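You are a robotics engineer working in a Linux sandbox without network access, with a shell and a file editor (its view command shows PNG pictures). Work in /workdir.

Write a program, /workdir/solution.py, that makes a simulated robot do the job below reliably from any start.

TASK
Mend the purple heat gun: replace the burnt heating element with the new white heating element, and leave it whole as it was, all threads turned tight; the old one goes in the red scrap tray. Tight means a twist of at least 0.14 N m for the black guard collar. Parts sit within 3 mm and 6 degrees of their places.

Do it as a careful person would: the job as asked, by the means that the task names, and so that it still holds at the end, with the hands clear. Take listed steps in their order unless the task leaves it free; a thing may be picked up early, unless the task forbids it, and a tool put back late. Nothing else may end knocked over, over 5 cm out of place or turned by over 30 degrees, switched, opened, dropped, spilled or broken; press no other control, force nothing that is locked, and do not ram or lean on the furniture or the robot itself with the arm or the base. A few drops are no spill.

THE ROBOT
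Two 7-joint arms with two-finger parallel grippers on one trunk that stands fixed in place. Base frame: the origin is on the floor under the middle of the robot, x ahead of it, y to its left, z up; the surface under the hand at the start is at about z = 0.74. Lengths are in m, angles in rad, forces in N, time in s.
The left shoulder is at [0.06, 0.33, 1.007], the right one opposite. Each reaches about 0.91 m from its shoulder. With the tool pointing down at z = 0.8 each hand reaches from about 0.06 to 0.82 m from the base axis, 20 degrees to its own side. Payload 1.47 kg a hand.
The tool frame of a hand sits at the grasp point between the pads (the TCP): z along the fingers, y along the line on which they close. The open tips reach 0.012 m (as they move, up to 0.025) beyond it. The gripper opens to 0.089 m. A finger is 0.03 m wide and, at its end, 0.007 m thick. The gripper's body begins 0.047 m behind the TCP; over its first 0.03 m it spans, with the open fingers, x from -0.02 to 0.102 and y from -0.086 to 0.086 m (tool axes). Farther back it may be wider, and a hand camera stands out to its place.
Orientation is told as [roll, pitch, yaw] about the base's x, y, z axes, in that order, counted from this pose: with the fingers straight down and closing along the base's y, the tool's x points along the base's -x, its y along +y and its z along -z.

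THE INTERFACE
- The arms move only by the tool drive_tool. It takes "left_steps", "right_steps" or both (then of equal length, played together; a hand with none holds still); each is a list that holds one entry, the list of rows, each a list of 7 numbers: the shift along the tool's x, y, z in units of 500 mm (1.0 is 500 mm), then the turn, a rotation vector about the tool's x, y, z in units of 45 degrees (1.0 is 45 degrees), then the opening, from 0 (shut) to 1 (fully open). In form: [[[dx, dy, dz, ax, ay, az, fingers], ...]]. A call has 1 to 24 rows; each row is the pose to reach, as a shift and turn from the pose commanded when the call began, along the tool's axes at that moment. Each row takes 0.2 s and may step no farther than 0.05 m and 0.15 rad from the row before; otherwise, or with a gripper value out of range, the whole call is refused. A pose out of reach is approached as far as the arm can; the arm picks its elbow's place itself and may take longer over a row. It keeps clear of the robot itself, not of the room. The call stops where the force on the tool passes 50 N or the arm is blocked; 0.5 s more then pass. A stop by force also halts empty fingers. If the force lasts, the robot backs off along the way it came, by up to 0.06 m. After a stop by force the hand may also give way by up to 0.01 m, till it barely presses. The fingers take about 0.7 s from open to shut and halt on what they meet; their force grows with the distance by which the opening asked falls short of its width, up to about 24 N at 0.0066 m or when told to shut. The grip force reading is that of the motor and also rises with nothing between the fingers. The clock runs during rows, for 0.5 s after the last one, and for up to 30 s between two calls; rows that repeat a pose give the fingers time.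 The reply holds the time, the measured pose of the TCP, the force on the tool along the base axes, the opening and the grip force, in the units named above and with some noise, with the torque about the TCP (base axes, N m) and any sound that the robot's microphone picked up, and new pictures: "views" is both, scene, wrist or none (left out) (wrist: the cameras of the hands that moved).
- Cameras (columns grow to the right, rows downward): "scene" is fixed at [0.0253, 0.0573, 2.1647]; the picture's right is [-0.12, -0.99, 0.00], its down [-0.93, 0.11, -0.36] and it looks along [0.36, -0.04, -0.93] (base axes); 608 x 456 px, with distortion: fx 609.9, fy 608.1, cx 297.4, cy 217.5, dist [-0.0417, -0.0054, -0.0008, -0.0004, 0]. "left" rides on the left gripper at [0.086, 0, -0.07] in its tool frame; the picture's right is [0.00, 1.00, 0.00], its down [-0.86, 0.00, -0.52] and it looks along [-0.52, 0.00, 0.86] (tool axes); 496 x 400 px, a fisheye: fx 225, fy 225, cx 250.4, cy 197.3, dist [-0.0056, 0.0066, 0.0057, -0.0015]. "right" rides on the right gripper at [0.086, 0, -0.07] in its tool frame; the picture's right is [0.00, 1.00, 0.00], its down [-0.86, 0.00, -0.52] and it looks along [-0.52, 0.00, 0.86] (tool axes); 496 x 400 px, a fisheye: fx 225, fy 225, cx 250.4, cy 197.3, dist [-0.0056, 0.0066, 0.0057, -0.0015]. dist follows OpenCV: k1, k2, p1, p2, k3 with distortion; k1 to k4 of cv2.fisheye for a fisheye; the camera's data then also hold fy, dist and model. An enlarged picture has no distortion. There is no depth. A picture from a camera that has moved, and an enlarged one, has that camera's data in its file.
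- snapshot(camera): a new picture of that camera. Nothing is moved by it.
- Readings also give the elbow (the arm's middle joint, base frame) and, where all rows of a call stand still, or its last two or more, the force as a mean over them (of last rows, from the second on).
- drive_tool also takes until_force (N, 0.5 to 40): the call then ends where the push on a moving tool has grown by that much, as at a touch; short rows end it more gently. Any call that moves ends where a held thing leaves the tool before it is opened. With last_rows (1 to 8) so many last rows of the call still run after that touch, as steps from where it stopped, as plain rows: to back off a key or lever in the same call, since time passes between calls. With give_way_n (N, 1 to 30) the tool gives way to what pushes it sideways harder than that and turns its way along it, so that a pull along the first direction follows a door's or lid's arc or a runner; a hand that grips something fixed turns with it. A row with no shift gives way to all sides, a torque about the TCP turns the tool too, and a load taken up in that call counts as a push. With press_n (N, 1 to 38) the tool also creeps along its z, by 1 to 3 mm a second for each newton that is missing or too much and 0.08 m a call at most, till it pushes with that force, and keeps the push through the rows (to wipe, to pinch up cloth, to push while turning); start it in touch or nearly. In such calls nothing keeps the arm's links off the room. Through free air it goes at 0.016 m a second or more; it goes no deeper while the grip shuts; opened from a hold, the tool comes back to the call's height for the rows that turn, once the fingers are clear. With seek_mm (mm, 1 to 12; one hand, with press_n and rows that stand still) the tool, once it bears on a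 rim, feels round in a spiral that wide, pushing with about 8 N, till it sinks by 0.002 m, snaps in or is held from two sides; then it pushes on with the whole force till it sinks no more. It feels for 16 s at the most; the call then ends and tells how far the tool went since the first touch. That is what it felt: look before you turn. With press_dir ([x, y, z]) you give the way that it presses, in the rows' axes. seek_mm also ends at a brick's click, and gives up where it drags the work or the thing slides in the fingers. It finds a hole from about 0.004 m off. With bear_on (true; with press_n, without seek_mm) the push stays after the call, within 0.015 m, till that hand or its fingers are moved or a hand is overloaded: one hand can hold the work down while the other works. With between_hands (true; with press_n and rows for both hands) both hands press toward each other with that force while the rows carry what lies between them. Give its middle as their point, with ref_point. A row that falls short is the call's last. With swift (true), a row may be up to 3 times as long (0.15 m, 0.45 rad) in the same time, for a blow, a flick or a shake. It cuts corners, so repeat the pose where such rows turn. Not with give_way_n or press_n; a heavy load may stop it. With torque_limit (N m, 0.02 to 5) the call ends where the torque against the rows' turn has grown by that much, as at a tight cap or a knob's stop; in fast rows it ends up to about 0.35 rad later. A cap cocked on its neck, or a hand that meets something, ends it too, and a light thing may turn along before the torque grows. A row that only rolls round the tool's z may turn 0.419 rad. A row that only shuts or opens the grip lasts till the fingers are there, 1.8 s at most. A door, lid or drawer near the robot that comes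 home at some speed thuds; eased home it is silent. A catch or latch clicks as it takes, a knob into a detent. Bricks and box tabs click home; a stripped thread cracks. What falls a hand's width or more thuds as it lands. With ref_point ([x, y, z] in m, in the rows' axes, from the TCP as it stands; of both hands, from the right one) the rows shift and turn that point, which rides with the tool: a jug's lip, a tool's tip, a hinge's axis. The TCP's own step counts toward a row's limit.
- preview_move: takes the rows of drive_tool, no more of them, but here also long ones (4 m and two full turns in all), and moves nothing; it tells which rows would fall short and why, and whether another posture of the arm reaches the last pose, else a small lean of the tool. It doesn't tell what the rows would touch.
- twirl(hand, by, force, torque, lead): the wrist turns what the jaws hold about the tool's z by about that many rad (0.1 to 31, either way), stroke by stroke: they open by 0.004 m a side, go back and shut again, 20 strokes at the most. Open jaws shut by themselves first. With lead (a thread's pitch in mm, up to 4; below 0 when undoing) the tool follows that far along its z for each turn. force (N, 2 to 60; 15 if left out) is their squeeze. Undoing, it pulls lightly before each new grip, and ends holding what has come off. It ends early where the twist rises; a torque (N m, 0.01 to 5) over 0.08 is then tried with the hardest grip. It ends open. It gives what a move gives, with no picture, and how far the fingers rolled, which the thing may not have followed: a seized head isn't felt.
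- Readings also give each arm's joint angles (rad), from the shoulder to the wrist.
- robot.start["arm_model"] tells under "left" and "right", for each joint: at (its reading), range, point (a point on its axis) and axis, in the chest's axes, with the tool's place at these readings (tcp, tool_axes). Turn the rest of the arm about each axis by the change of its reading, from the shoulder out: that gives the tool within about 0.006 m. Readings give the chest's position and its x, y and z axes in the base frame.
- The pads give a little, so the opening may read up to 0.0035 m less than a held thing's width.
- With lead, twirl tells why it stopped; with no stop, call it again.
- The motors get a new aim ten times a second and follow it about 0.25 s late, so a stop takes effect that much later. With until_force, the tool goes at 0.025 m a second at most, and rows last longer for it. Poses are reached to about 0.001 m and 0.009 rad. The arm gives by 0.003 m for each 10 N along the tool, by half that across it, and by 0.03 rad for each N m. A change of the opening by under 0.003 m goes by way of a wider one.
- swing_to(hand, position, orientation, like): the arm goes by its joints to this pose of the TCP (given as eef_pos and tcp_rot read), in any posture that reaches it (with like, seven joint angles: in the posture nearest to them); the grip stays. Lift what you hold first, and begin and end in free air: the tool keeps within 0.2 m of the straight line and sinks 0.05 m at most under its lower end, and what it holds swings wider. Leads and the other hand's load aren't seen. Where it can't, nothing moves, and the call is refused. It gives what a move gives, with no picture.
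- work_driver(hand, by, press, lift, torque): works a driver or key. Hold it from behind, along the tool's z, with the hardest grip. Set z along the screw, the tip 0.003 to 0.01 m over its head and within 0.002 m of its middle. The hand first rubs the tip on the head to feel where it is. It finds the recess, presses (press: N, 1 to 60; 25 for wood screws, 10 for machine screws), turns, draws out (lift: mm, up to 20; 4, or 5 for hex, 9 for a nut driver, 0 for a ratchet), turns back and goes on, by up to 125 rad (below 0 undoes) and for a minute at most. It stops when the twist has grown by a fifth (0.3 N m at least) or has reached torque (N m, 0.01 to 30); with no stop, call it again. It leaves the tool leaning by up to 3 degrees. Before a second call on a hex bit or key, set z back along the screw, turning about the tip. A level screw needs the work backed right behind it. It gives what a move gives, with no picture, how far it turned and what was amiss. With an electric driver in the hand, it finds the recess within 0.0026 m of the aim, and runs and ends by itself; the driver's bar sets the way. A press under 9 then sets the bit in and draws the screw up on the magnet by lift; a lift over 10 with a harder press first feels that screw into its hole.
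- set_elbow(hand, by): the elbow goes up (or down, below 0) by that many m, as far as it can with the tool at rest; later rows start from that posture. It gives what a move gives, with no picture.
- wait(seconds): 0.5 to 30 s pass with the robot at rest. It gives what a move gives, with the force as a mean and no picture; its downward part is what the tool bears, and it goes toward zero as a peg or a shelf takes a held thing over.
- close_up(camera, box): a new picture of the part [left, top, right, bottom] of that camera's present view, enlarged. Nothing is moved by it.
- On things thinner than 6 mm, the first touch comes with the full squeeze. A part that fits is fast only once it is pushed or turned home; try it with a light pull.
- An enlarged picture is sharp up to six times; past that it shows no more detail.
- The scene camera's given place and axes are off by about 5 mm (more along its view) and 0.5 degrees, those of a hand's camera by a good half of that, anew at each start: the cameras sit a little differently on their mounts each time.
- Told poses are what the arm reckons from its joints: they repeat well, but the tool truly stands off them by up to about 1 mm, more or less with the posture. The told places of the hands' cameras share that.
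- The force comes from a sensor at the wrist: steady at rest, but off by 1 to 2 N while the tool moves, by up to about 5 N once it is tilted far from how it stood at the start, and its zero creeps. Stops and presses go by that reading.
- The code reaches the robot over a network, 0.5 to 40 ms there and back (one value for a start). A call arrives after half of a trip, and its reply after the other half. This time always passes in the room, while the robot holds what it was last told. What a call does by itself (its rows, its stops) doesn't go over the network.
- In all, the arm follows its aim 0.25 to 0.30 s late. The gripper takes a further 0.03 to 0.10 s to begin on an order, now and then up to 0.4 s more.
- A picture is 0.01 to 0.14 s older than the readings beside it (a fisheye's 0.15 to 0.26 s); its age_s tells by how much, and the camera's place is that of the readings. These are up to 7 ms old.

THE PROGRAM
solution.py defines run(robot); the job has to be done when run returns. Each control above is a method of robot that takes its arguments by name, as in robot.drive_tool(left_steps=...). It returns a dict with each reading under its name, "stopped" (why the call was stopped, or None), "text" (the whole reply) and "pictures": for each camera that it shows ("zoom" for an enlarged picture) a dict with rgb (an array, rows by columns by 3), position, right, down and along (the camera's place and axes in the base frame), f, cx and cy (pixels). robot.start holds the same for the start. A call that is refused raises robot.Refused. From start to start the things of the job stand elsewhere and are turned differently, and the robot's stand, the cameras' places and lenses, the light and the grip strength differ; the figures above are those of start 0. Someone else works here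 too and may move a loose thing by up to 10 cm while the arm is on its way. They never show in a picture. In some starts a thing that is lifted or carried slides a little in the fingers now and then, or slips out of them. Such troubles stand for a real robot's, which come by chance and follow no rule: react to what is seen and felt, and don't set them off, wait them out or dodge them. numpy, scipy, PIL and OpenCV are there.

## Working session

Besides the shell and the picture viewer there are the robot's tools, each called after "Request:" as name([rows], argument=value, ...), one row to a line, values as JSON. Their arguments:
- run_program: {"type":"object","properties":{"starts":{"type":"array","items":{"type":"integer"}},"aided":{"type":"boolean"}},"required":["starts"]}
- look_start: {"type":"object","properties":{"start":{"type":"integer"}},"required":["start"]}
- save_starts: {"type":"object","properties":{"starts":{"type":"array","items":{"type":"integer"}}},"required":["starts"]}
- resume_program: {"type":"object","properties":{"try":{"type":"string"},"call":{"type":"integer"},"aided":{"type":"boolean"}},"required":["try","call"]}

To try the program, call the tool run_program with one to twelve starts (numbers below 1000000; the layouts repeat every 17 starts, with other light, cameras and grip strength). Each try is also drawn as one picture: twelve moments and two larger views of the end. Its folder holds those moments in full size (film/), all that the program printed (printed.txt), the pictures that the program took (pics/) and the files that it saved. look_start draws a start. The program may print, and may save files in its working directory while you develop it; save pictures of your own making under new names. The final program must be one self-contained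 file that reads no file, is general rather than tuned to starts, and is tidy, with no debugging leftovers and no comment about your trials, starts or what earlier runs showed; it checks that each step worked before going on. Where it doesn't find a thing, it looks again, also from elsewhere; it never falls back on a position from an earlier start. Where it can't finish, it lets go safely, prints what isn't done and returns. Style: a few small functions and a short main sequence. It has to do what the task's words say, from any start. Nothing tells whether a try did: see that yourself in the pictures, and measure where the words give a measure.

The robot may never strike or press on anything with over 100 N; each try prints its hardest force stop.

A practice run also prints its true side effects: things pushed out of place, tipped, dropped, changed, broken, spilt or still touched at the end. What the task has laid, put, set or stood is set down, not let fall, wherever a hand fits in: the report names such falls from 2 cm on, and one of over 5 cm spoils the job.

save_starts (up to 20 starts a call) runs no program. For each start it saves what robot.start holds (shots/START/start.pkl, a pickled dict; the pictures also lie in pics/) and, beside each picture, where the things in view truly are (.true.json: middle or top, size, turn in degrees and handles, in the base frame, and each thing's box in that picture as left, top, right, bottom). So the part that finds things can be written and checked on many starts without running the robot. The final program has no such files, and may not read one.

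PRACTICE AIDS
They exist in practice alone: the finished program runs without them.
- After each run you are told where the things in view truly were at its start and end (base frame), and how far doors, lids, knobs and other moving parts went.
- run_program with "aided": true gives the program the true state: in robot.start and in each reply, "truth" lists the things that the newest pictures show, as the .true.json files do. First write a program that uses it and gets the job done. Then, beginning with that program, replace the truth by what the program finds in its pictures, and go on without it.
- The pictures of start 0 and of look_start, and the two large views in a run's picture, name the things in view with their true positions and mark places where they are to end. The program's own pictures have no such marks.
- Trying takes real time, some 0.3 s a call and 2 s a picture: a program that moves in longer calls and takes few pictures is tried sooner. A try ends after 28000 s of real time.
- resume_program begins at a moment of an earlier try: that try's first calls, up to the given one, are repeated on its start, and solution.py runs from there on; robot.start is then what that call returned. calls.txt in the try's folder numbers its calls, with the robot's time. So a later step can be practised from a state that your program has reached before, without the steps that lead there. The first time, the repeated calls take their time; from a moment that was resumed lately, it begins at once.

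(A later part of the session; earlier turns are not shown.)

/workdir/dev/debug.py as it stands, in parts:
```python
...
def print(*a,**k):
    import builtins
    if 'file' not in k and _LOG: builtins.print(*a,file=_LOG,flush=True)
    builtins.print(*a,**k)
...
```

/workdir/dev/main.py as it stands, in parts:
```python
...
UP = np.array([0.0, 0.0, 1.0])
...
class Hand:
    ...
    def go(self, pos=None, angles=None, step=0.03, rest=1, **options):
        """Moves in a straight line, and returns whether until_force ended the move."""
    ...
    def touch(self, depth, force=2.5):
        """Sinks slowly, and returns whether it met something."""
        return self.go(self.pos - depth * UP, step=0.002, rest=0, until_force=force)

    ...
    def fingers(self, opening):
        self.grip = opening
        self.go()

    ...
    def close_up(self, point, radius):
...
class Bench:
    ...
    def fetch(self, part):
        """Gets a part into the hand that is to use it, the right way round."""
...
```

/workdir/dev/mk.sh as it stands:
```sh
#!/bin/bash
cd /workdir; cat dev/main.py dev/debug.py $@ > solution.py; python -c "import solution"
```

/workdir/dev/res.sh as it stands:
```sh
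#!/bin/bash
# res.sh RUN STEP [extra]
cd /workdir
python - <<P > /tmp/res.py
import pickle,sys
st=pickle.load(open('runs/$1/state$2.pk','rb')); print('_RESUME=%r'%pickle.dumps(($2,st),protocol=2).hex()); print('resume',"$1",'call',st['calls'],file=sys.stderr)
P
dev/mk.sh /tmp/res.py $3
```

View /workdir/dev/m0.png

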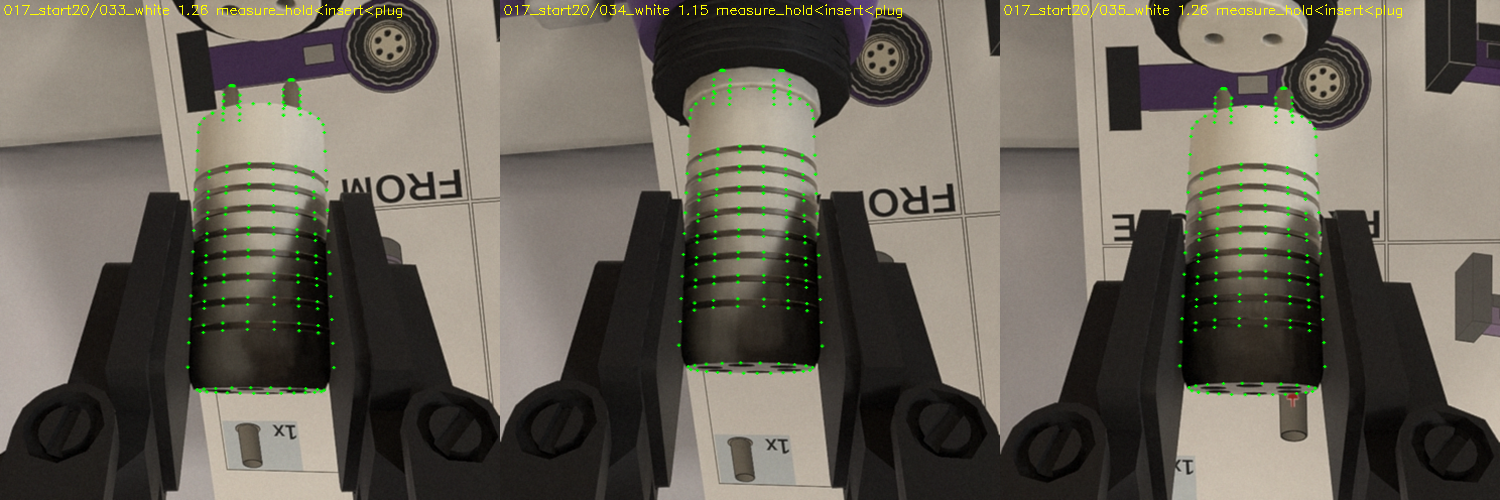

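```bash
cd /workdir && cat > dev/x_pull.py <<'P'

def scrap(bench, part):
    hand = bench.fetch(part)
    r=hand.robot
    def rep():
        w=r.wait(seconds=0.5)
        T=r.close_up(camera='right',box=[100,0,400,300])['truth']
        print(hand.pos.round(4),w['right_contact_force'],[(t['name'][:6],t.get('centre')) for t in T if t['name'].startswith(('purple','burnt'))])
    rep()
    for k in range(10):
        hand.go(hand.pos+0.003*UP,step=0.002); rep()
    raise SystemExit
P
dev/res.sh 017_start28 4 dev/x_pull.py; python dev/off.py 3 500 runs/017_start28/038_tube.pkl runs/017_start28/039_tube.pkl runs/017_start28/041_tube.pkl
```

```text
resume 017_start28 call 146
```

View /workdir/dev/m0.png

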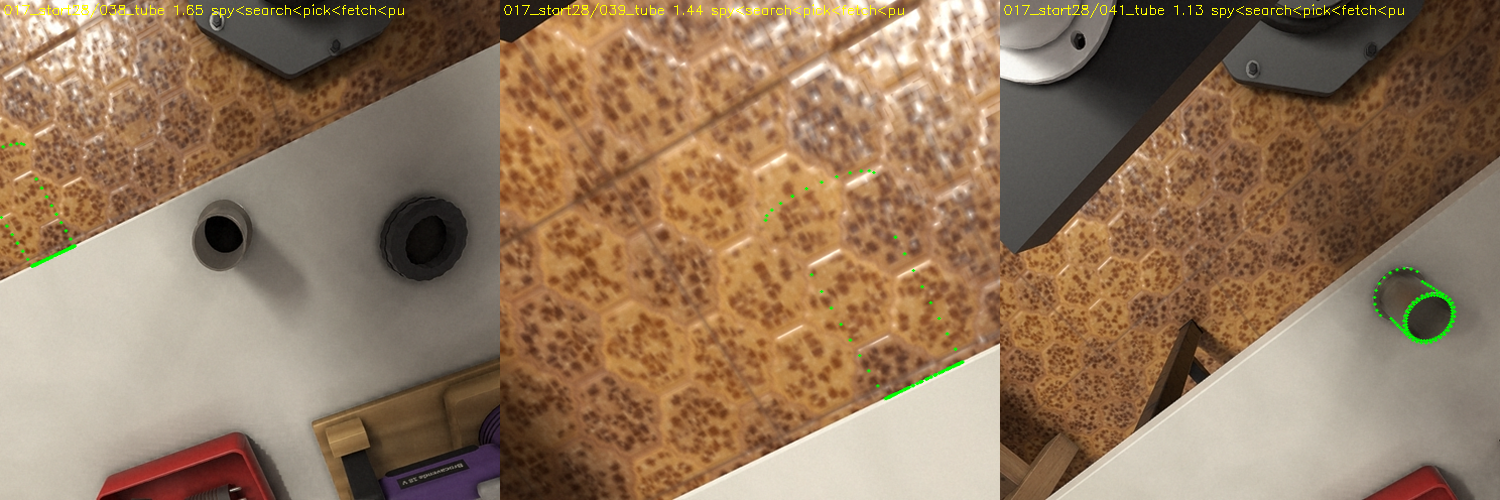

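Request:
resume_program(try="017_start28", call=146, aided=true)

```text
start 28: the program ran to its end; ended at 346 s after 43 calls; force stops 0; side effects: hg burnt is still touched; picture: runs/018_start28/film.png
truly, at the start (base frame, m): steel nozzle tube middle [0.595, -0.08, 0.899], turned -90.0 degrees; white heating element middle [0.727, -0.121, 0.753], turned -52.0 degrees; black guard collar middle [0.595, -0.08, 0.87], turned -90.0 degrees; burnt heating element middle [0.595, -0.08, 0.89], turned -90.0 degrees; red scrap tray top [0.585, -0.375, 0.744], turned -90.0 degrees; purple heat gun middle [0.595, -0.137, 0.81], turned -90.0 degrees
truly, at the end (base frame, m): white heating element middle [0.423, 0.078, 0.753], turned 0.0 degrees; black guard collar middle [0.425, -0.12, 0.755], turned -92.0 degrees; burnt heating element middle [0.594, -0.081, 0.919], turned -89.0 degrees; red scrap tray top [0.585, -0.375, 0.744], turned -90.0 degrees; purple heat gun middle [0.595, -0.137, 0.81], turned -89.0 degrees; spares block middle [0.585, 0.13, 0.749], turned -90.0 degrees; red scrap tray middle [0.585, -0.375, 0.757], turned -90.0 degrees; heat gun leaflet middle [0.792, 0.187, 0.873], turned -85.0 degrees
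[ 0.584 -0.081  0.916] [-0.2, 0.8, 0.8] [('burnt ', [0.594, -0.081, 0.89]), ('purple', [0.595, -0.137, 0.81])]
[ 0.584 -0.081  0.919] [0.0, 0.2, -0.4] [('burnt ', [0.594, -0.081, 0.892]), ('purple', [0.595, -0.137, 0.81])]
[ 0.584 -0.081  0.922] [0.0, 0.1, -0.4] [('burnt ', [0.594, -0.081, 0.895]), ('purple', [0.595, -0.137, 0.81])]
[ 0.584 -0.081  0.925] [0.0, -0.1, -0.3] [('burnt ', [0.594, -0.081, 0.898]), ('purple', [0.595, -0.137, 0.81])]
[ 0.584 -0.081  0.928] [0.0, -0.2, -0.2] [('burnt ', [0.594, -0.081, 0.901]), ('purple', [0.595, -0.137, 0.81])]
[ 0.584 -0.081  0.931] [0.0, -0.1, -0.4] [('burnt ', [0.594, -0.081, 0.905]), ('purple', [0.595, -0.137, 0.81])]
[ 0.584 -0.081  0.934] [0.1, 0.0, -0.5] [('burnt ', [0.594, -0.081, 0.908]), ('purple', [0.595, -0.137, 0.81])]
[ 0.584 -0.081  0.937] [-0.1, -0.1, -0.5] [('burnt ', [0.594, -0.081, 0.91]), ('purple', [0.595, -0.137, 0.81])]
[ 0.584 -0.081  0.94 ] [0.2, -0.3, -0.2] [('burnt ', [0.594, -0.081, 0.913]), ('purple', [0.595, -0.137, 0.81])]
[ 0.584 -0.081  0.943] [-0.2, 0.0, -0.5] [('burnt ', [0.594, -0.081, 0.916]), ('purple', [0.595, -0.137, 0.81])]
[ 0.584 -0.081  0.946] [0.0, 0.1, -0.7] [('burnt ', [0.594, -0.081, 0.919]), ('purple', [0.595, -0.137, 0.81])]
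```

```bash
cd /workdir && cat > dev/x_pull.py <<'P'

def scrap(bench, part):
    hand = bench.fetch(part)
    r=hand.robot
    def rep(tag):
        w=r.wait(seconds=0.5)
        T=r.close_up(camera='right',box=[100,0,400,300])['truth']
        print(tag,hand.pos.round(4).tolist(),w['right_contact_force'],[(t['name'][:6],t.get('centre')) for t in T if t['name'].startswith(('purple','burnt'))],[l for l in hand.reply['text'].split('\n') if 'heard' in l])
    p0=hand.pos.copy(); a0=hand.angles.copy()
    rep('start')
    for k in range(4):
        hand.go(hand.pos+0.0008*UP,step=0.0003); rep('fine')
    for off,tilt in (([0.002,0,0],0),([0,0.002,0],0),([0,0,0],0.05)):
        hand.go(p0+0.003*UP,a0); hand.touch(0.01,10); rep('seated')
        hand.go(hand.pos+np.array(off),a0+[0,tilt,0]); rep('side %s %s'%(off,tilt))
        hand.go(hand.pos+0.008*UP,step=0.006); rep('pulled')
    raise SystemExit
P
dev/res.sh 017_start28 4 dev/x_pull.py
```

```text
resume 017_start28 call 146
```

Request:
resume_program(try="017_start28", call=146, aided=true)

```text
start 28: the program ran to its end; ended at 388 s after 62 calls; force stops 0; side effects: hg gun was pushed out of place; hg burnt is still touched; picture: runs/019_start28/film.png
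truly, at the start (base frame, m): steel nozzle tube middle [0.595, -0.08, 0.899], turned -90.0 degrees; white heating element middle [0.727, -0.121, 0.753], turned -52.0 degrees; black guard collar middle [0.595, -0.08, 0.87], turned -90.0 degrees; burnt heating element middle [0.595, -0.08, 0.89], turned -90.0 degrees; red scrap tray top [0.585, -0.375, 0.744], turned -90.0 degrees; purple heat gun middle [0.595, -0.137, 0.81], turned -90.0 degrees
truly, at the end (base frame, m): steel nozzle tube middle [0.409, -0.265, 0.758], turned 1.0 degrees; white heating element middle [0.44, 0.113, 0.753], turned -1.0 degrees; black guard collar middle [0.425, -0.12, 0.755], turned -92.0 degrees; burnt heating element middle [0.32, -0.421, 1.076], turned -115.0 degrees; red scrap tray top [0.585, -0.375, 0.744], turned -90.0 degrees; purple heat gun middle [0.314, -0.494, 1.011], turned -115.0 degrees; red scrap tray middle [0.585, -0.375, 0.757], turned -90.0 degrees
start [0.5837, -0.0802, 0.916] [-0.1, 0.4, 0.5] [('burnt ', [0.594, -0.08, 0.89]), ('purple', [0.595, -0.137, 0.81])] []
fine [0.584, -0.0802, 0.9183] [0.0, 0.2, -0.6] [('burnt ', [0.594, -0.081, 0.891]), ('purple', [0.595, -0.137, 0.81])] ['heard: pop']
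fine [0.5839, -0.0803, 0.9174] [0.1, -0.3, -0.1] [('burnt ', [0.594, -0.081, 0.891]), ('purple', [0.595, -0.137, 0.81])] []
fine [0.5839, -0.0807, 0.9182] [0.0, -0.2, -0.1] [('burnt ', [0.594, -0.081, 0.892]), ('purple', [0.595, -0.137, 0.81])] []
fine [0.5841, -0.0804, 0.9188] [0.1, -0.2, -0.4] [('burnt ', [0.594, -0.081, 0.892]), ('purple', [0.595, -0.137, 0.81])] []
seated [0.584, -0.08, 0.9157] [0.4, 0.0, 0.0] [('burnt ', [0.594, -0.08, 0.89]), ('purple', [0.595, -0.137, 0.81])] ['heard: snap']
side [0.002, 0, 0] 0 [0.5849, -0.08, 0.9162] [-1.7, 0.9, 0.8] [('burnt ', [0.595, -0.08, 0.89]), ('purple', [0.595, -0.137, 0.81])] []
pulled [0.5857, -0.0805, 0.9218] [-1.0, -0.2, -5.5] [('burnt ', [0.596, -0.081, 0.896]), ('purple', [0.596, -0.136, 0.815])] []
TROUBLE ('the right hand does not reach [ 0.584 -0.08   0.91 ]',) touch<scrap call 184
Trouble: the right hand does not reach [ 0.584 -0.08   0.91 ]
TROUBLE ('something is in the way of the right hand',) lower<travel<set_down<put_aside<free_hands<recover call 189
Trouble: something is in the way of the right hand
TROUBLE ('something is in the way of the right hand',) lower<travel<set_down<put_aside<free_hands<recover call 194
Trouble: something is in the way of the right hand
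TROUBLE ('something is in the way of the right hand',) lower<travel<set_down<put_aside<free_hands<recover call 199
Trouble: something is in the way of the right hand
TROUBLE ('the right hand does not reach [0.427 0.053 0.9  ]',) travel<set_down<put_aside<free_hands<recover call 203
Trouble: the right hand does not reach [0.427 0.053 0.9  ]
Not done: put the burnt element in the tray; plug in the white element; put the tube back; screw the collar on tight
TROUBLE ('the right hand does not reach [0.433 0.052 0.946]',) rise<travel<set_down<put_aside<free_hands call 204
Trouble: the right hand does not reach [0.433 0.052 0.946]
```

```bash
cd /workdir && cat > dev/x_pull.py <<'P'

def scrap(bench, part):
    hand = bench.fetch(part)
    r=hand.robot
    def rep(tag):
        heard=[l for l in hand.reply['text'].split('\n') if 'heard' in l]
        w=r.wait(seconds=0.5)
        T=r.close_up(camera='right',box=[100,0,400,300])['truth']
        print(tag,hand.pos.round(4).tolist(),w['right_contact_force'],w['right_torque'],[(t['name'][:6],t.get('centre')) for t in T if t['name'].startswith(('purple','burnt'))],heard)
        return bool(heard)
    p0=hand.pos.copy(); a0=hand.angles.copy()
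    try:
        for off,step in (([0.002,0,0],0.006),([0,0,0],0.006),([0,0,0],0.002),([0,0,0],0.02),([0,0.002,0],0.006),([-0.002,0,0],0.006),([0,-0.002,0],0.006),([0.002,0,0],0.02)):
            hand.go(p0+np.array(off),a0); rep('side %s %s'%(off,step))
            hand.go(hand.pos+0.007*UP,step=step,rest=0); rep('  pulled')
            hand.go(p0+0.002*UP,a0,step=0.003); hand.touch(0.005,10); rep('  seated')
            hand.grip=0.04; hand.go(); hand.go(p0,a0); hand.fingers(0)
    except Trouble as e: print(e)
    raise SystemExit
P
dev/res.sh 017_start28 4 dev/x_pull.py
```

```text
resume 017_start28 call 146
```

Request:
resume_program(try="017_start28", call=146, aided=true)

```text
start 28: the program ran to its end; ended at 411 s after 117 calls; force stops 0; side effects: hg burnt is still touched; picture: runs/020_start28/film.png
truly, at the start (base frame, m): steel nozzle tube middle [0.595, -0.08, 0.899], turned -90.0 degrees; white heating element middle [0.727, -0.121, 0.753], turned -52.0 degrees; black guard collar middle [0.595, -0.08, 0.87], turned -90.0 degrees; burnt heating element middle [0.595, -0.08, 0.89], turned -90.0 degrees; red scrap tray top [0.585, -0.375, 0.744], turned -90.0 degrees; purple heat gun middle [0.595, -0.137, 0.81], turned -90.0 degrees
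truly, at the end (base frame, m): white heating element middle [0.423, 0.078, 0.753], turned 0.0 degrees; black guard collar middle [0.425, -0.12, 0.755], turned -92.0 degrees; burnt heating element middle [0.595, -0.081, 0.89], turned -89.0 degrees; red scrap tray top [0.585, -0.375, 0.744], turned -90.0 degrees; purple heat gun middle [0.595, -0.137, 0.81], turned -90.0 degrees; spares block middle [0.585, 0.13, 0.749], turned -90.0 degrees; red scrap tray middle [0.585, -0.375, 0.757], turned -90.0 degrees; heat gun leaflet middle [0.792, 0.187, 0.873], turned -85.0 degrees
137, 0.81])] []
  seated [0.5846, -0.0806, 0.9147] [-1.8, -1.1, 4.5] [-0.16, 0.0, -0.05] [('burnt ', [0.595, -0.081, 0.89]), ('purple', [0.595, -0.137, 0.81])] ['heard: snap']
side [0, 0, 0] 0.02 [0.5839, -0.0802, 0.9157] [0.8, -0.3, -0.2] [0.03, -0.05, 0.0] [('burnt ', [0.594, -0.08, 0.893]), ('purple', [0.595, -0.137, 0.81])] ['heard: pop']
  pulled [0.5839, -0.0801, 0.9217] [0.1, -0.2, -0.4] [0.05, 0.0, -0.01] [('burnt ', [0.594, -0.08, 0.899]), ('purple', [0.595, -0.137, 0.81])] []
  seated [0.5841, -0.0803, 0.9135] [0.0, 0.1, 1.5] [0.02, -0.02, -0.02] [('burnt ', [0.594, -0.081, 0.891]), ('purple', [0.595, -0.137, 0.81])] []
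side [0, 0.002, 0] 0.006 [0.5848, -0.08, 0.9153] [-0.8, -2.7, -0.1] [-0.12, -0.02, -0.04] [('burnt ', [0.594, -0.08, 0.891]), ('purple', [0.594, -0.137, 0.81])] []
  pulled [0.5847, -0.0794, 0.9223] [-0.5, -2.6, -1.8] [-0.08, 0.0, -0.03] [('burnt ', [0.594, -0.079, 0.898]), ('purple', [0.595, -0.136, 0.81])] []
  seated [0.5847, -0.0791, 0.9138] [1.3, 0.5, 2.6] [-0.13, -0.04, 0.02] [('burnt ', [0.594, -0.079, 0.89]), ('purple', [0.595, -0.136, 0.81])] ['heard: snap']
side [-0.002, 0, 0] 0.006 [0.584, -0.0804, 0.9152] [2.4, -0.4, -0.2] [0.2, -0.2, 0.0] [('burnt ', [0.594, -0.08, 0.89]), ('purple', [0.595, -0.137, 0.81])] []
  pulled [0.583, -0.0805, 0.9198] [-0.5, -0.5, -5.6] [0.28, 0.18, -0.08] [('burnt ', [0.593, -0.08, 0.895]), ('purple', [0.594, -0.137, 0.815])] []
  seated [0.5846, -0.0798, 0.9161] [0.1, -0.4, 2.0] [0.04, -0.03, 0.01] [('burnt ', [0.594, -0.08, 0.89]), ('purple', [0.594, -0.137, 0.81])] []
side [0, -0.002, 0] 0.006 [0.5839, -0.0813, 0.9152] [-1.2, 2.2, -0.1] [0.07, 0.03, -0.02] [('burnt ', [0.595, -0.082, 0.891]), ('purple', [0.594, -0.138, 0.81])] []
  pulled [0.5843, -0.0819, 0.9207] [-0.7, 2.6, -1.2] [0.14, 0.07, 0.01] [('burnt ', [0.595, -0.082, 0.896]), ('purple', [0.595, -0.138, 0.81])] []
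  seated [0.5849, -0.081, 0.915] [-1.3, -0.3, 2.4] [-0.11, 0.11, -0.02] [('burnt ', [0.595, -0.081, 0.89]), ('purple', [0.595, -0.137, 0.81])] []
side [0.002, 0, 0] 0.02 [0.5858, -0.081, 0.9157] [-2.1, -1.0, 1.1] [0.02, 0.15, -0.08] [('burnt ', [0.596, -0.081, 0.89]), ('purple', [0.595, -0.138, 0.81])] []
  pulled [0.586, -0.0808, 0.9222] [-0.9, -1.1, -1.1] [-0.02, 0.06, -0.02] [('burnt ', [0.596, -0.081, 0.896]), ('purple', [0.595, -0.138, 0.81])] ['heard: pop']
  seated [0.5851, -0.0802, 0.9158] [-1.7, -1.6, 4.8] [0.0, 0.0, -0.07] [('burnt ', [0.596, -0.081, 0.89]), ('purple', [0.595, -0.137, 0.81])] ['heard: snap']
```

```bash
cd /workdir && cut -c1-200 runs/020_start28/printed.txt | head -14
```

```text
side [0.002, 0, 0] 0.006 [0.5863, -0.0804, 0.9157] [-1.8, -0.5, 1.3] [-0.02, 0.1, -0.01] [('burnt ', [0.596, -0.081, 0.89]), ('purple', [0.595, -0.137, 0.81])] ['heard: pop']
  pulled [0.5864, -0.0803, 0.9219] [-1.2, -0.1, -0.7] [-0.02, 0.04, -0.04] [('burnt ', [0.596, -0.08, 0.896]), ('purple', [0.595, -0.137, 0.81])] []
  seated [0.5846, -0.0804, 0.9153] [-1.1, -1.0, 4.0] [-0.09, 0.08, -0.03] [('burnt ', [0.595, -0.081, 0.89]), ('purple', [0.595, -0.137, 0.81])] ['heard: snap']
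side [0, 0, 0] 0.006 [0.5851, -0.0808, 0.9152] [0.0, -1.9, -0.8] [-0.04, 0.01, -0.01] [('burnt ', [0.595, -0.081, 0.892]), ('purple', [0.595, -0.137, 0.81])] ['heard: pop']
  pulled [0.5845, -0.0804, 0.9227] [0.1, -0.2, -0.5] [0.04, 0.02, 0.0] [('burnt ', [0.595, -0.081, 0.899]), ('purple', [0.595, -0.137, 0.81])] []
  seated [0.5842, -0.0806, 0.9136] [-0.5, -0.5, 2.4] [0.01, -0.02, -0.02] [('burnt ', [0.595, -0.081, 0.89]), ('purple', [0.595, -0.137, 0.81])] []
side [0, 0, 0] 0.002 [0.5847, -0.0805, 0.9157] [-1.3, -0.3, 0.3] [0.04, 0.08, -0.01] [('burnt ', [0.595, -0.081, 0.891]), ('purple', [0.595, -0.137, 0.81])] []
  pulled [0.5848, -0.0804, 0.9228] [-1.4, -0.1, 0.1] [-0.01, 0.03, -0.03] [('burnt ', [0.595, -0.081, 0.897]), ('purple', [0.595, -0.137, 0.81])] []
  seated [0.5846, -0.0806, 0.9147] [-1.8, -1.1, 4.5] [-0.16, 0.0, -0.05] [('burnt ', [0.595, -0.081, 0.89]), ('purple', [0.595, -0.137, 0.81])] ['heard: snap']
side [0, 0, 0] 0.02 [0.5839, -0.0802, 0.9157] [0.8, -0.3, -0.2] [0.03, -0.05, 0.0] [('burnt ', [0.594, -0.08, 0.893]), ('purple', [0.595, -0.137, 0.81])] ['heard: pop']
  pulled [0.5839, -0.0801, 0.9217] [0.1, -0.2, -0.4] [0.05, 0.0, -0.01] [('burnt ', [0.594, -0.08, 0.899]), ('purple', [0.595, -0.137, 0.81])] []
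  seated [0.5841, -0.0803, 0.9135] [0.0, 0.1, 1.5] [0.02, -0.02, -0.02] [('burnt ', [0.594, -0.081, 0.891]), ('purple', [0.595, -0.137, 0.81])] []
side [0, 0.002, 0] 0.006 [0.5848, -0.08, 0.9153] [-0.8, -2.7, -0.1] [-0.12, -0.02, -0.04] [('burnt ', [0.594, -0.08, 0.891]), ('purple', [0.594, -0.137, 0.81])] []
  pulled [0.5847, -0.0794, 0.9223] [-0.5, -2.6, -1.8] [-0.08, 0.0, -0.03] [('burnt ', [0.594, -0.079, 0.898]), ('purple', [0.595, -0.136, 0.81])] []
```

```bash
cd /workdir && grep -l "seek_mm" -r dev runs/*/solution.py runs/*/*.txt 2>/dev/null | head; ls dev runs; ls runs/017_start28 | head -80 | tr '\n' ' '; cat dev/off.py
```

```text
dev/aided2.py
runs/008_start11/solution.py
runs/008_start3/solution.py
runs/008_start7/solution.py
runs/009_start11/solution.py
runs/009_start3/solution.py
runs/009_start7/solution.py
dev:
a.png
aided.py
aided2.py
cal.pkl
debug.py
e1.py
e2.py
e3.py
e4.py
e5.py
k2.py
kin.py
lib0.py
m0.png
m1.png
m1.py
m2.png
main.py
main_v1.py
mk.sh
mont.py
off.py
pm.py
res.sh
s1.py
s2.py
s3.py
s4.py
s5.py
t1.py
t2.py
t3.py
t4.py
t5.py
t6.py
tv.py
util.py
vis.py
x_pull.py

runs:
002_start0
003_start0
004_start0
005_start0
006_start0
007_start0
008_start11
008_start3
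008_start7
009_start11
009_start3
009_start7
010_start7
011_start7
012_start7
013_start7
014_start7
015_start3
015_start7
016_start20
016_start28
017_start20
017_start28
018_start28
019_start28
020_start28
001_tube.pkl 002_tube.pkl 003_tube.pkl 004_tube.pkl 005_tube.pkl 006_tube.pkl 007_tube.pkl 008_tube.pkl 009_tube.pkl 010_tube.pkl 011_white.pkl 012_white.pkl 013_white.pkl 014_white.pkl 015_white.pkl 016_white.pkl 017_white.pkl 018_white.pkl 019_white.pkl 020_white.pkl 021_white.pkl 022_white.pkl 023_white.pkl 024_white.pkl 025_tube.pkl 026_collar.pkl 027_tube.pkl 028_tube.pkl 029_burnt.pkl 030_burnt.pkl 031_burnt.pkl 032_white.pkl 033_white.pkl 034_socket.pkl 035_white.pkl 036_white.pkl 037_tube.pkl 038_tube.pkl 039_tube.pkl 040_tube.pkl 041_tube.pkl 042_tube.pkl 043_tube.pkl 044_tube.pkl 045_tube.pkl 046_tube.pkl 047_collar.pkl 048_collar.pkl 049_tube.pkl 050_collar.pkl calls.txt film film.png log.txt pics printed.txt solution.py state1.pk state2.pk state3.pk state4.pk state5.pk state6.pk state7.pk import sys,pickle,glob,time
sys.path.insert(0,'/workdir/dev')
import numpy as np, cv2
np.set_printoptions(suppress=True,precision=3,linewidth=170)
import main as M
from main import *
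def load(f):
    p=pickle.load(open(f,'rb')); p['file']=f; return p
def true(p,key):
    T=[x for x in p['truth'] if x['name'].startswith(key) and 'centre' in x]
    return T[0] if T else None
def part(name):
    return {p.name.split()[0]:p for p in PARTS}[name.split()[0]]
class _B(Bench):
    def __init__(s):
        H=M.Hand; M.Hand=lambda *a:None; Bench.__init__(s,None); M.Hand=H
_b=_B(); PARTS=[*_b.parts,_b.socket]
def _old(name):
    return {'white':Part('white element',ELEMENT_EDGES,0.15,0.026,0.061,0,0),'burnt':Part('burnt element',ELEMENT_EDGES,0.15,0.026,0.061,0,0),
     'tube':Part('tube',TUBE_EDGES,0.15,0,0,0,0),'collar':Part('collar',COLLAR_EDGES,0.35,0,0,0,0),'socket':Part('socket',SOCKET_EDGES,0.15,0,0,0,0)}[name.split()[0]]
def draw(p,edges,poses,text='',size=500):
    k=size/max(p['rgb'].shape[:2]); im=cv2.resize(p['rgb'],None,fx=k,fy=k,interpolation=cv2.INTER_CUBIC)
    for pose,col in zip(poses,[(0,255,0),(255,0,0),(0,128,255),(255,255,0)]*9):
        px,_,sh=drawn(p,edges,pose[0][None],pose[1][None])
        for (u,v),s in zip(px[0],sh[0]):
            if s: cv2.circle(im,(int((u+.5)*k*8),int((v+.5)*k*8)),8,col,-1,cv2.LINE_AA,3)
    out=np.zeros((size,size,3),np.uint8); out[:im.shape[0],:im.shape[1]]=im[:size,:size]
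    cv2.putText(out,text,(3,14),0,0.45,(255,255,0),1); return out
def mont(ims,cols,out='/workdir/dev/m0.png'):
    ims=ims+[ims[0]*0]*(-len(ims)%cols)
    cv2.imwrite(out,np.vstack([np.hstack(ims[i:i+cols]) for i in range(0,len(ims),cols)])[...,::-1])
if __name__=='__main__':
    cols,size,*fs=sys.argv[1:]
    ims=[]
    for f in fs:
        p=load(f); ims.append(draw(p,p['edges'],[p['out'][0][1]],'%s %.2f %s'%(f[5:-4],p['out'][0][0],p['who'][:24]),int(size)))
    mont(ims,int(cols))
```

```bash
cd /workdir && grep -n "seek_mm" -B6 -A6 dev/aided2.py | head -80; grep -h -i "seek\|felt\|feel" runs/00[89]_start*/printed.txt | cut -c1-260 | head -20
```

```text
178-        c2=W.look(c+0.02*UP,0.045,'tube_table','tube')[0]; moved=np.linalg.norm(c2-c)>0.004; c=c2
179-        if not moved: break
180-    W.settle(c+0.05*UP,A); W.go(c+0.016*UP,step=0.01); W.fingers(0); W.go(W.pos+0.05*UP); W.held('tube_held','tube')
181-    W.travel(g+0.982*UP+0.04*heading(A[2]),A,0.982); g=W.look(g+0.9*UP,0.04,'new_top','white')[0]*[1,1,0]; W.go(g+0.982*UP); c=W.held('tube_held','tube')[0]
182-    W.settle(W.pos+g+0.96*UP-c,A); W.go(W.pos-0.05*UP,step=0.005,until_force=4); W.touch(0.03); W.log('tube in'); c=W.see('tube')[0]
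183-    if c[2]>0.901:
184:        W.go(hold=2,press_n=4,seek_mm=3); W.log('sought'); W.see('tube')
185-    W.fingers(0.05); W.go(g+0.972*UP); W.look(rim,0.03,'rim2','tube')
186-    # collar on
187-    c=pc+0.015*UP
188-    for k in range(4):
189-        W.travel(c+0.06*UP,A,0.98); W.fingers(0.072)
190-        c2=W.look(c,0.045,'collar_table','collar')[0]; moved=np.linalg.norm(c2-c)>0.004; c=c2
```

```bash
cd /workdir && grep -n "tube in\|sought" -A4 runs/00[89]_start*/printed.txt | cut -c1-260 | head -30; grep -n "touch.*insert\|touch" runs/015_start7/printed.txt | cut -c1-160 | tail -12
```

```text
runs/009_start3/printed.txt:65:tube in left t 318.0 pos [0.6446 0.0705 0.9152] ang [-0.007  0.004  0.181] F [-0.4  0.1  0.3] open 0.0325 elbow 1.0868 j7 -2.009
runs/009_start3/printed.txt-66-   SEE  tube [0.644, 0.071, 0.899] -89.0 1 [0.866, 0.932] in hand [ 0.4  0.7 16.2] open 0.0325
runs/009_start3/printed.txt-67-   SEE rim2 tube [0.644, 0.07, 0.899] -89.0 0 [0.866, 0.932] in hand [-0.7  0.1 73.5] open 0.0503
runs/009_start3/printed.txt-68-   SEE collar_table collar [0.516, 0.1, 0.755] 88.0 0 [0.74, 0.77] in hand [-0.1  0.7 60. ] open 0.0724
runs/009_start3/printed.txt-69-   settle 3 [ 0.8 -0.4  0.2] [ 0.007 -0.005 -0.001]
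--
runs/009_start7/printed.txt:58:tube in right t 309.3 pos [ 0.596  -0.0296  0.9184] ang [-0.002  0.002 -0.092] F [0.5 0.6 0.5] open 0.0323 elbow 1.227 j7 -2.386
runs/009_start7/printed.txt-59-   SEE  tube [0.596, -0.03, 0.903] -88.0 0 [0.87, 0.936] in hand [-0.1 -0.4 15.4] open 0.0323
runs/009_start7/printed.txt-60-   >> 327.1 right ['the right tool went since the first touch: [-0.0002, -0.0015, -0.0003]']
runs/009_start7/printed.txt-61-SHORT right [ 0.596  -0.0296  0.9184] [-0.002  0.002 -0.092] [ 0.5953 -0.0308  0.9143] [ 0.005  0.004 -0.07 ]
runs/009_start7/printed.txt:62:sought right t 327.1 pos [ 0.5953 -0.0308  0.9143] ang [ 0.005  0.004 -0.07 ] F [0.6 3.6 1.8] open 0.0319 elbow 1.2271 j7 -2.41
runs/009_start7/printed.txt-63-   SEE  tube [0.596, -0.031, 0.899] -81.0 1 [0.866, 0.933] in hand [-0.8 -0.2 15.3] open 0.0319
runs/009_start7/printed.txt-64-   SEE rim2 tube [0.595, -0.031, 0.899] -82.0 0 [0.866, 0.932] in hand [-0.3 -1.  73.8] open 0.0502
runs/009_start7/printed.txt-65-   SEE collar_table collar [0.466, 0.0, 0.755] -90.0 0 [0.74, 0.77] in hand [-1.9  0.4 60.6] open 0.0718
runs/009_start7/printed.txt-66-   settle 3 [-0.3  0.5 -0.4] [ 0.     0.    -0.002]
54:   touch True r [0.4301, -0.0257, 0.7674] plug_in_new<g
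60:   >> 374.6 right ['heard: snap'] touch<insert<plug_in_new<g
61:   touch True r [0.5777, -0.0341, 0.9137] insert<plug_in_new<g
62:   touch True r [0.5785, -0.0339, 0.9133] plug_in_new<g
72:   touch True r [0.5956, -0.0313, 0.9187] insert<put_on<refit_tube<g
73:   touch True r [0.5943, -0.0314, 0.9188] insert<put_on<refit_tube<g
74:   touch True r [0.5943, -0.0321, 0.919] insert<put_on<refit_tube<g
75:   touch True r [0.595, -0.0311, 0.9186] insert<put_on<refit_tube<g
76:   touch True r [0.5959, -0.0316, 0.9152] insert<put_on<refit_tube<g
82:   touch True r [0.5962, -0.0311, 0.9546] insert<put_on<refit_collar<g
83:   touch True r [0.5957, -0.0316, 0.9543] insert<put_on<refit_collar<g
84:   touch True r [0.596, -0.0315, 0.8968] insert<put_on<refit_collar<g
```

```bash
cd /workdir && cut -c1-250 runs/019_start28/log.txt | sed -n 1,32p; sed -n 176,190p runs/019_start28/calls.txt
```

```text
== step 4 put the burnt element in the tray call 150 t 314.2
   travel r [ 0.586 -0.08   0.965] [ 0.   -0.61  0.  ] 3s [ 0.   0.1  0.5  2.1 -0.8  0.5 -2. ] pick<fetch<scrap
001 t319 r burnt  1.21 [0.5942, -0.0806, 0.8894] d[-1.6 -0.4 -0.1] [ 0.2 -0.   0. ] err [ 0.2 -0.6 -0.6] tilt 0 yaw -89.0 | 1s confirm<pick<fetch<scrap
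start [0.5837, -0.0802, 0.916] [-0.1, 0.4, 0.5] [('burnt ', [0.594, -0.08, 0.89]), ('purple', [0.595, -0.137, 0.81])] []
   >> 328.1 right ['heard: pop'] scrap
fine [0.584, -0.0802, 0.9183] [0.0, 0.2, -0.6] [('burnt ', [0.594, -0.081, 0.891]), ('purple', [0.595, -0.137, 0.81])] ['heard: pop']
fine [0.5839, -0.0803, 0.9174] [0.1, -0.3, -0.1] [('burnt ', [0.594, -0.081, 0.891]), ('purple', [0.595, -0.137, 0.81])] []
fine [0.5839, -0.0807, 0.9182] [0.0, -0.2, -0.1] [('burnt ', [0.594, -0.081, 0.892]), ('purple', [0.595, -0.137, 0.81])] []
fine [0.5841, -0.0804, 0.9188] [0.1, -0.2, -0.4] [('burnt ', [0.594, -0.081, 0.892]), ('purple', [0.595, -0.137, 0.81])] []
   >> 339.5 right ['heard: snap'] touch<scrap
   touch True r [0.584, -0.08, 0.9157] open 0.026 scrap
seated [0.584, -0.08, 0.9157] [0.4, 0.0, 0.0] [('burnt ', [0.594, -0.08, 0.89]), ('purple', [0.595, -0.137, 0.81])] ['heard: snap']
side [0.002, 0, 0] 0 [0.5849, -0.08, 0.9162] [-1.7, 0.9, 0.8] [('burnt ', [0.595, -0.08, 0.89]), ('purple', [0.595, -0.137, 0.81])] []
pulled [0.5857, -0.0805, 0.9218] [-1.0, -0.2, -5.5] [('burnt ', [0.596, -0.081, 0.896]), ('purple', [0.596, -0.136, 0.815])] []
TROUBLE ('the right hand does not reach [ 0.584 -0.08   0.91 ]',) touch<scrap call 184
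Trouble: the right hand does not reach [ 0.584 -0.08   0.91 ]
TROUBLE ('something is in the way of the right hand',) lower<travel<set_down<put_aside<free_hands<recover call 189
   travel r [ 0.427 -0.027  0.803] [ 0.    0.96 -1.57] 10s [-0.1  0.   0.5  2.4  1.4  0.9 -2.3] set_down<put_aside<free_hands<recover
Trouble: something is in the way of the right hand
TROUBLE ('something is in the way of the right hand',) lower<travel<set_down<put_aside<free_hands<recover call 194
   travel r [0.427 0.113 0.803] [ 0.    0.96 -1.57] 7s [ 0.1  0.3  0.6  2.2  1.5  0.5 -2.2] set_down<put_aside<free_hands<recover
Trouble: something is in the way of the right hand
TROUBLE ('something is in the way of the right hand',) lower<travel<set_down<put_aside<free_hands<recover call 199
   travel r [ 0.427 -0.277  0.803] [ 0.    0.96 -1.57] 8s [-0.3  0.  -0.   2.4  0.9  1.3 -2.5] set_down<put_aside<free_hands<recover
Trouble: something is in the way of the right hand
TROUBLE ('the right hand does not reach [0.427 0.053 0.9  ]',) travel<set_down<put_aside<free_hands<recover call 203
   travel r [0.427 0.053 0.803] [ 0.    0.96 -1.57] 7s [ 0.1  0.1  0.5  2.3  1.5  0.7 -2.2] set_down<put_aside<free_hands<recover
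Trouble: the right hand does not reach [0.427 0.053 0.9  ]
Not done: put the burnt element in the tray; plug in the white element; put the tube back; screw the collar on tight
TROUBLE ('the right hand does not reach [0.433 0.052 0.946]',) rise<travel<set_down<put_aside<free_hands call 204
   travel r [ 0.427 -0.147  0.803] [ 0.    0.96 -1.57] 2s [ 0.1  0.1  0.5  2.3  1.4  0.7 -2.1] set_down<put_aside<free_hands
Trouble: the right hand does not reach [0.433 0.052 0.946]
176 340.5 s close_up
177 341.4 s drive_tool
178 342.4 s wait
179 342.4 s close_up
180 343.6 s drive_tool
181 344.6 s wait
182 344.6 s close_up
183 345.5 s drive_tool
184 347.3 s drive_tool
185 349.0 s drive_tool
186 350.4 s drive_tool
187 355.0 s drive_tool
188 356.1 s drive_tool
189 357.1 s drive_tool
190 358.9 s drive_tool
```

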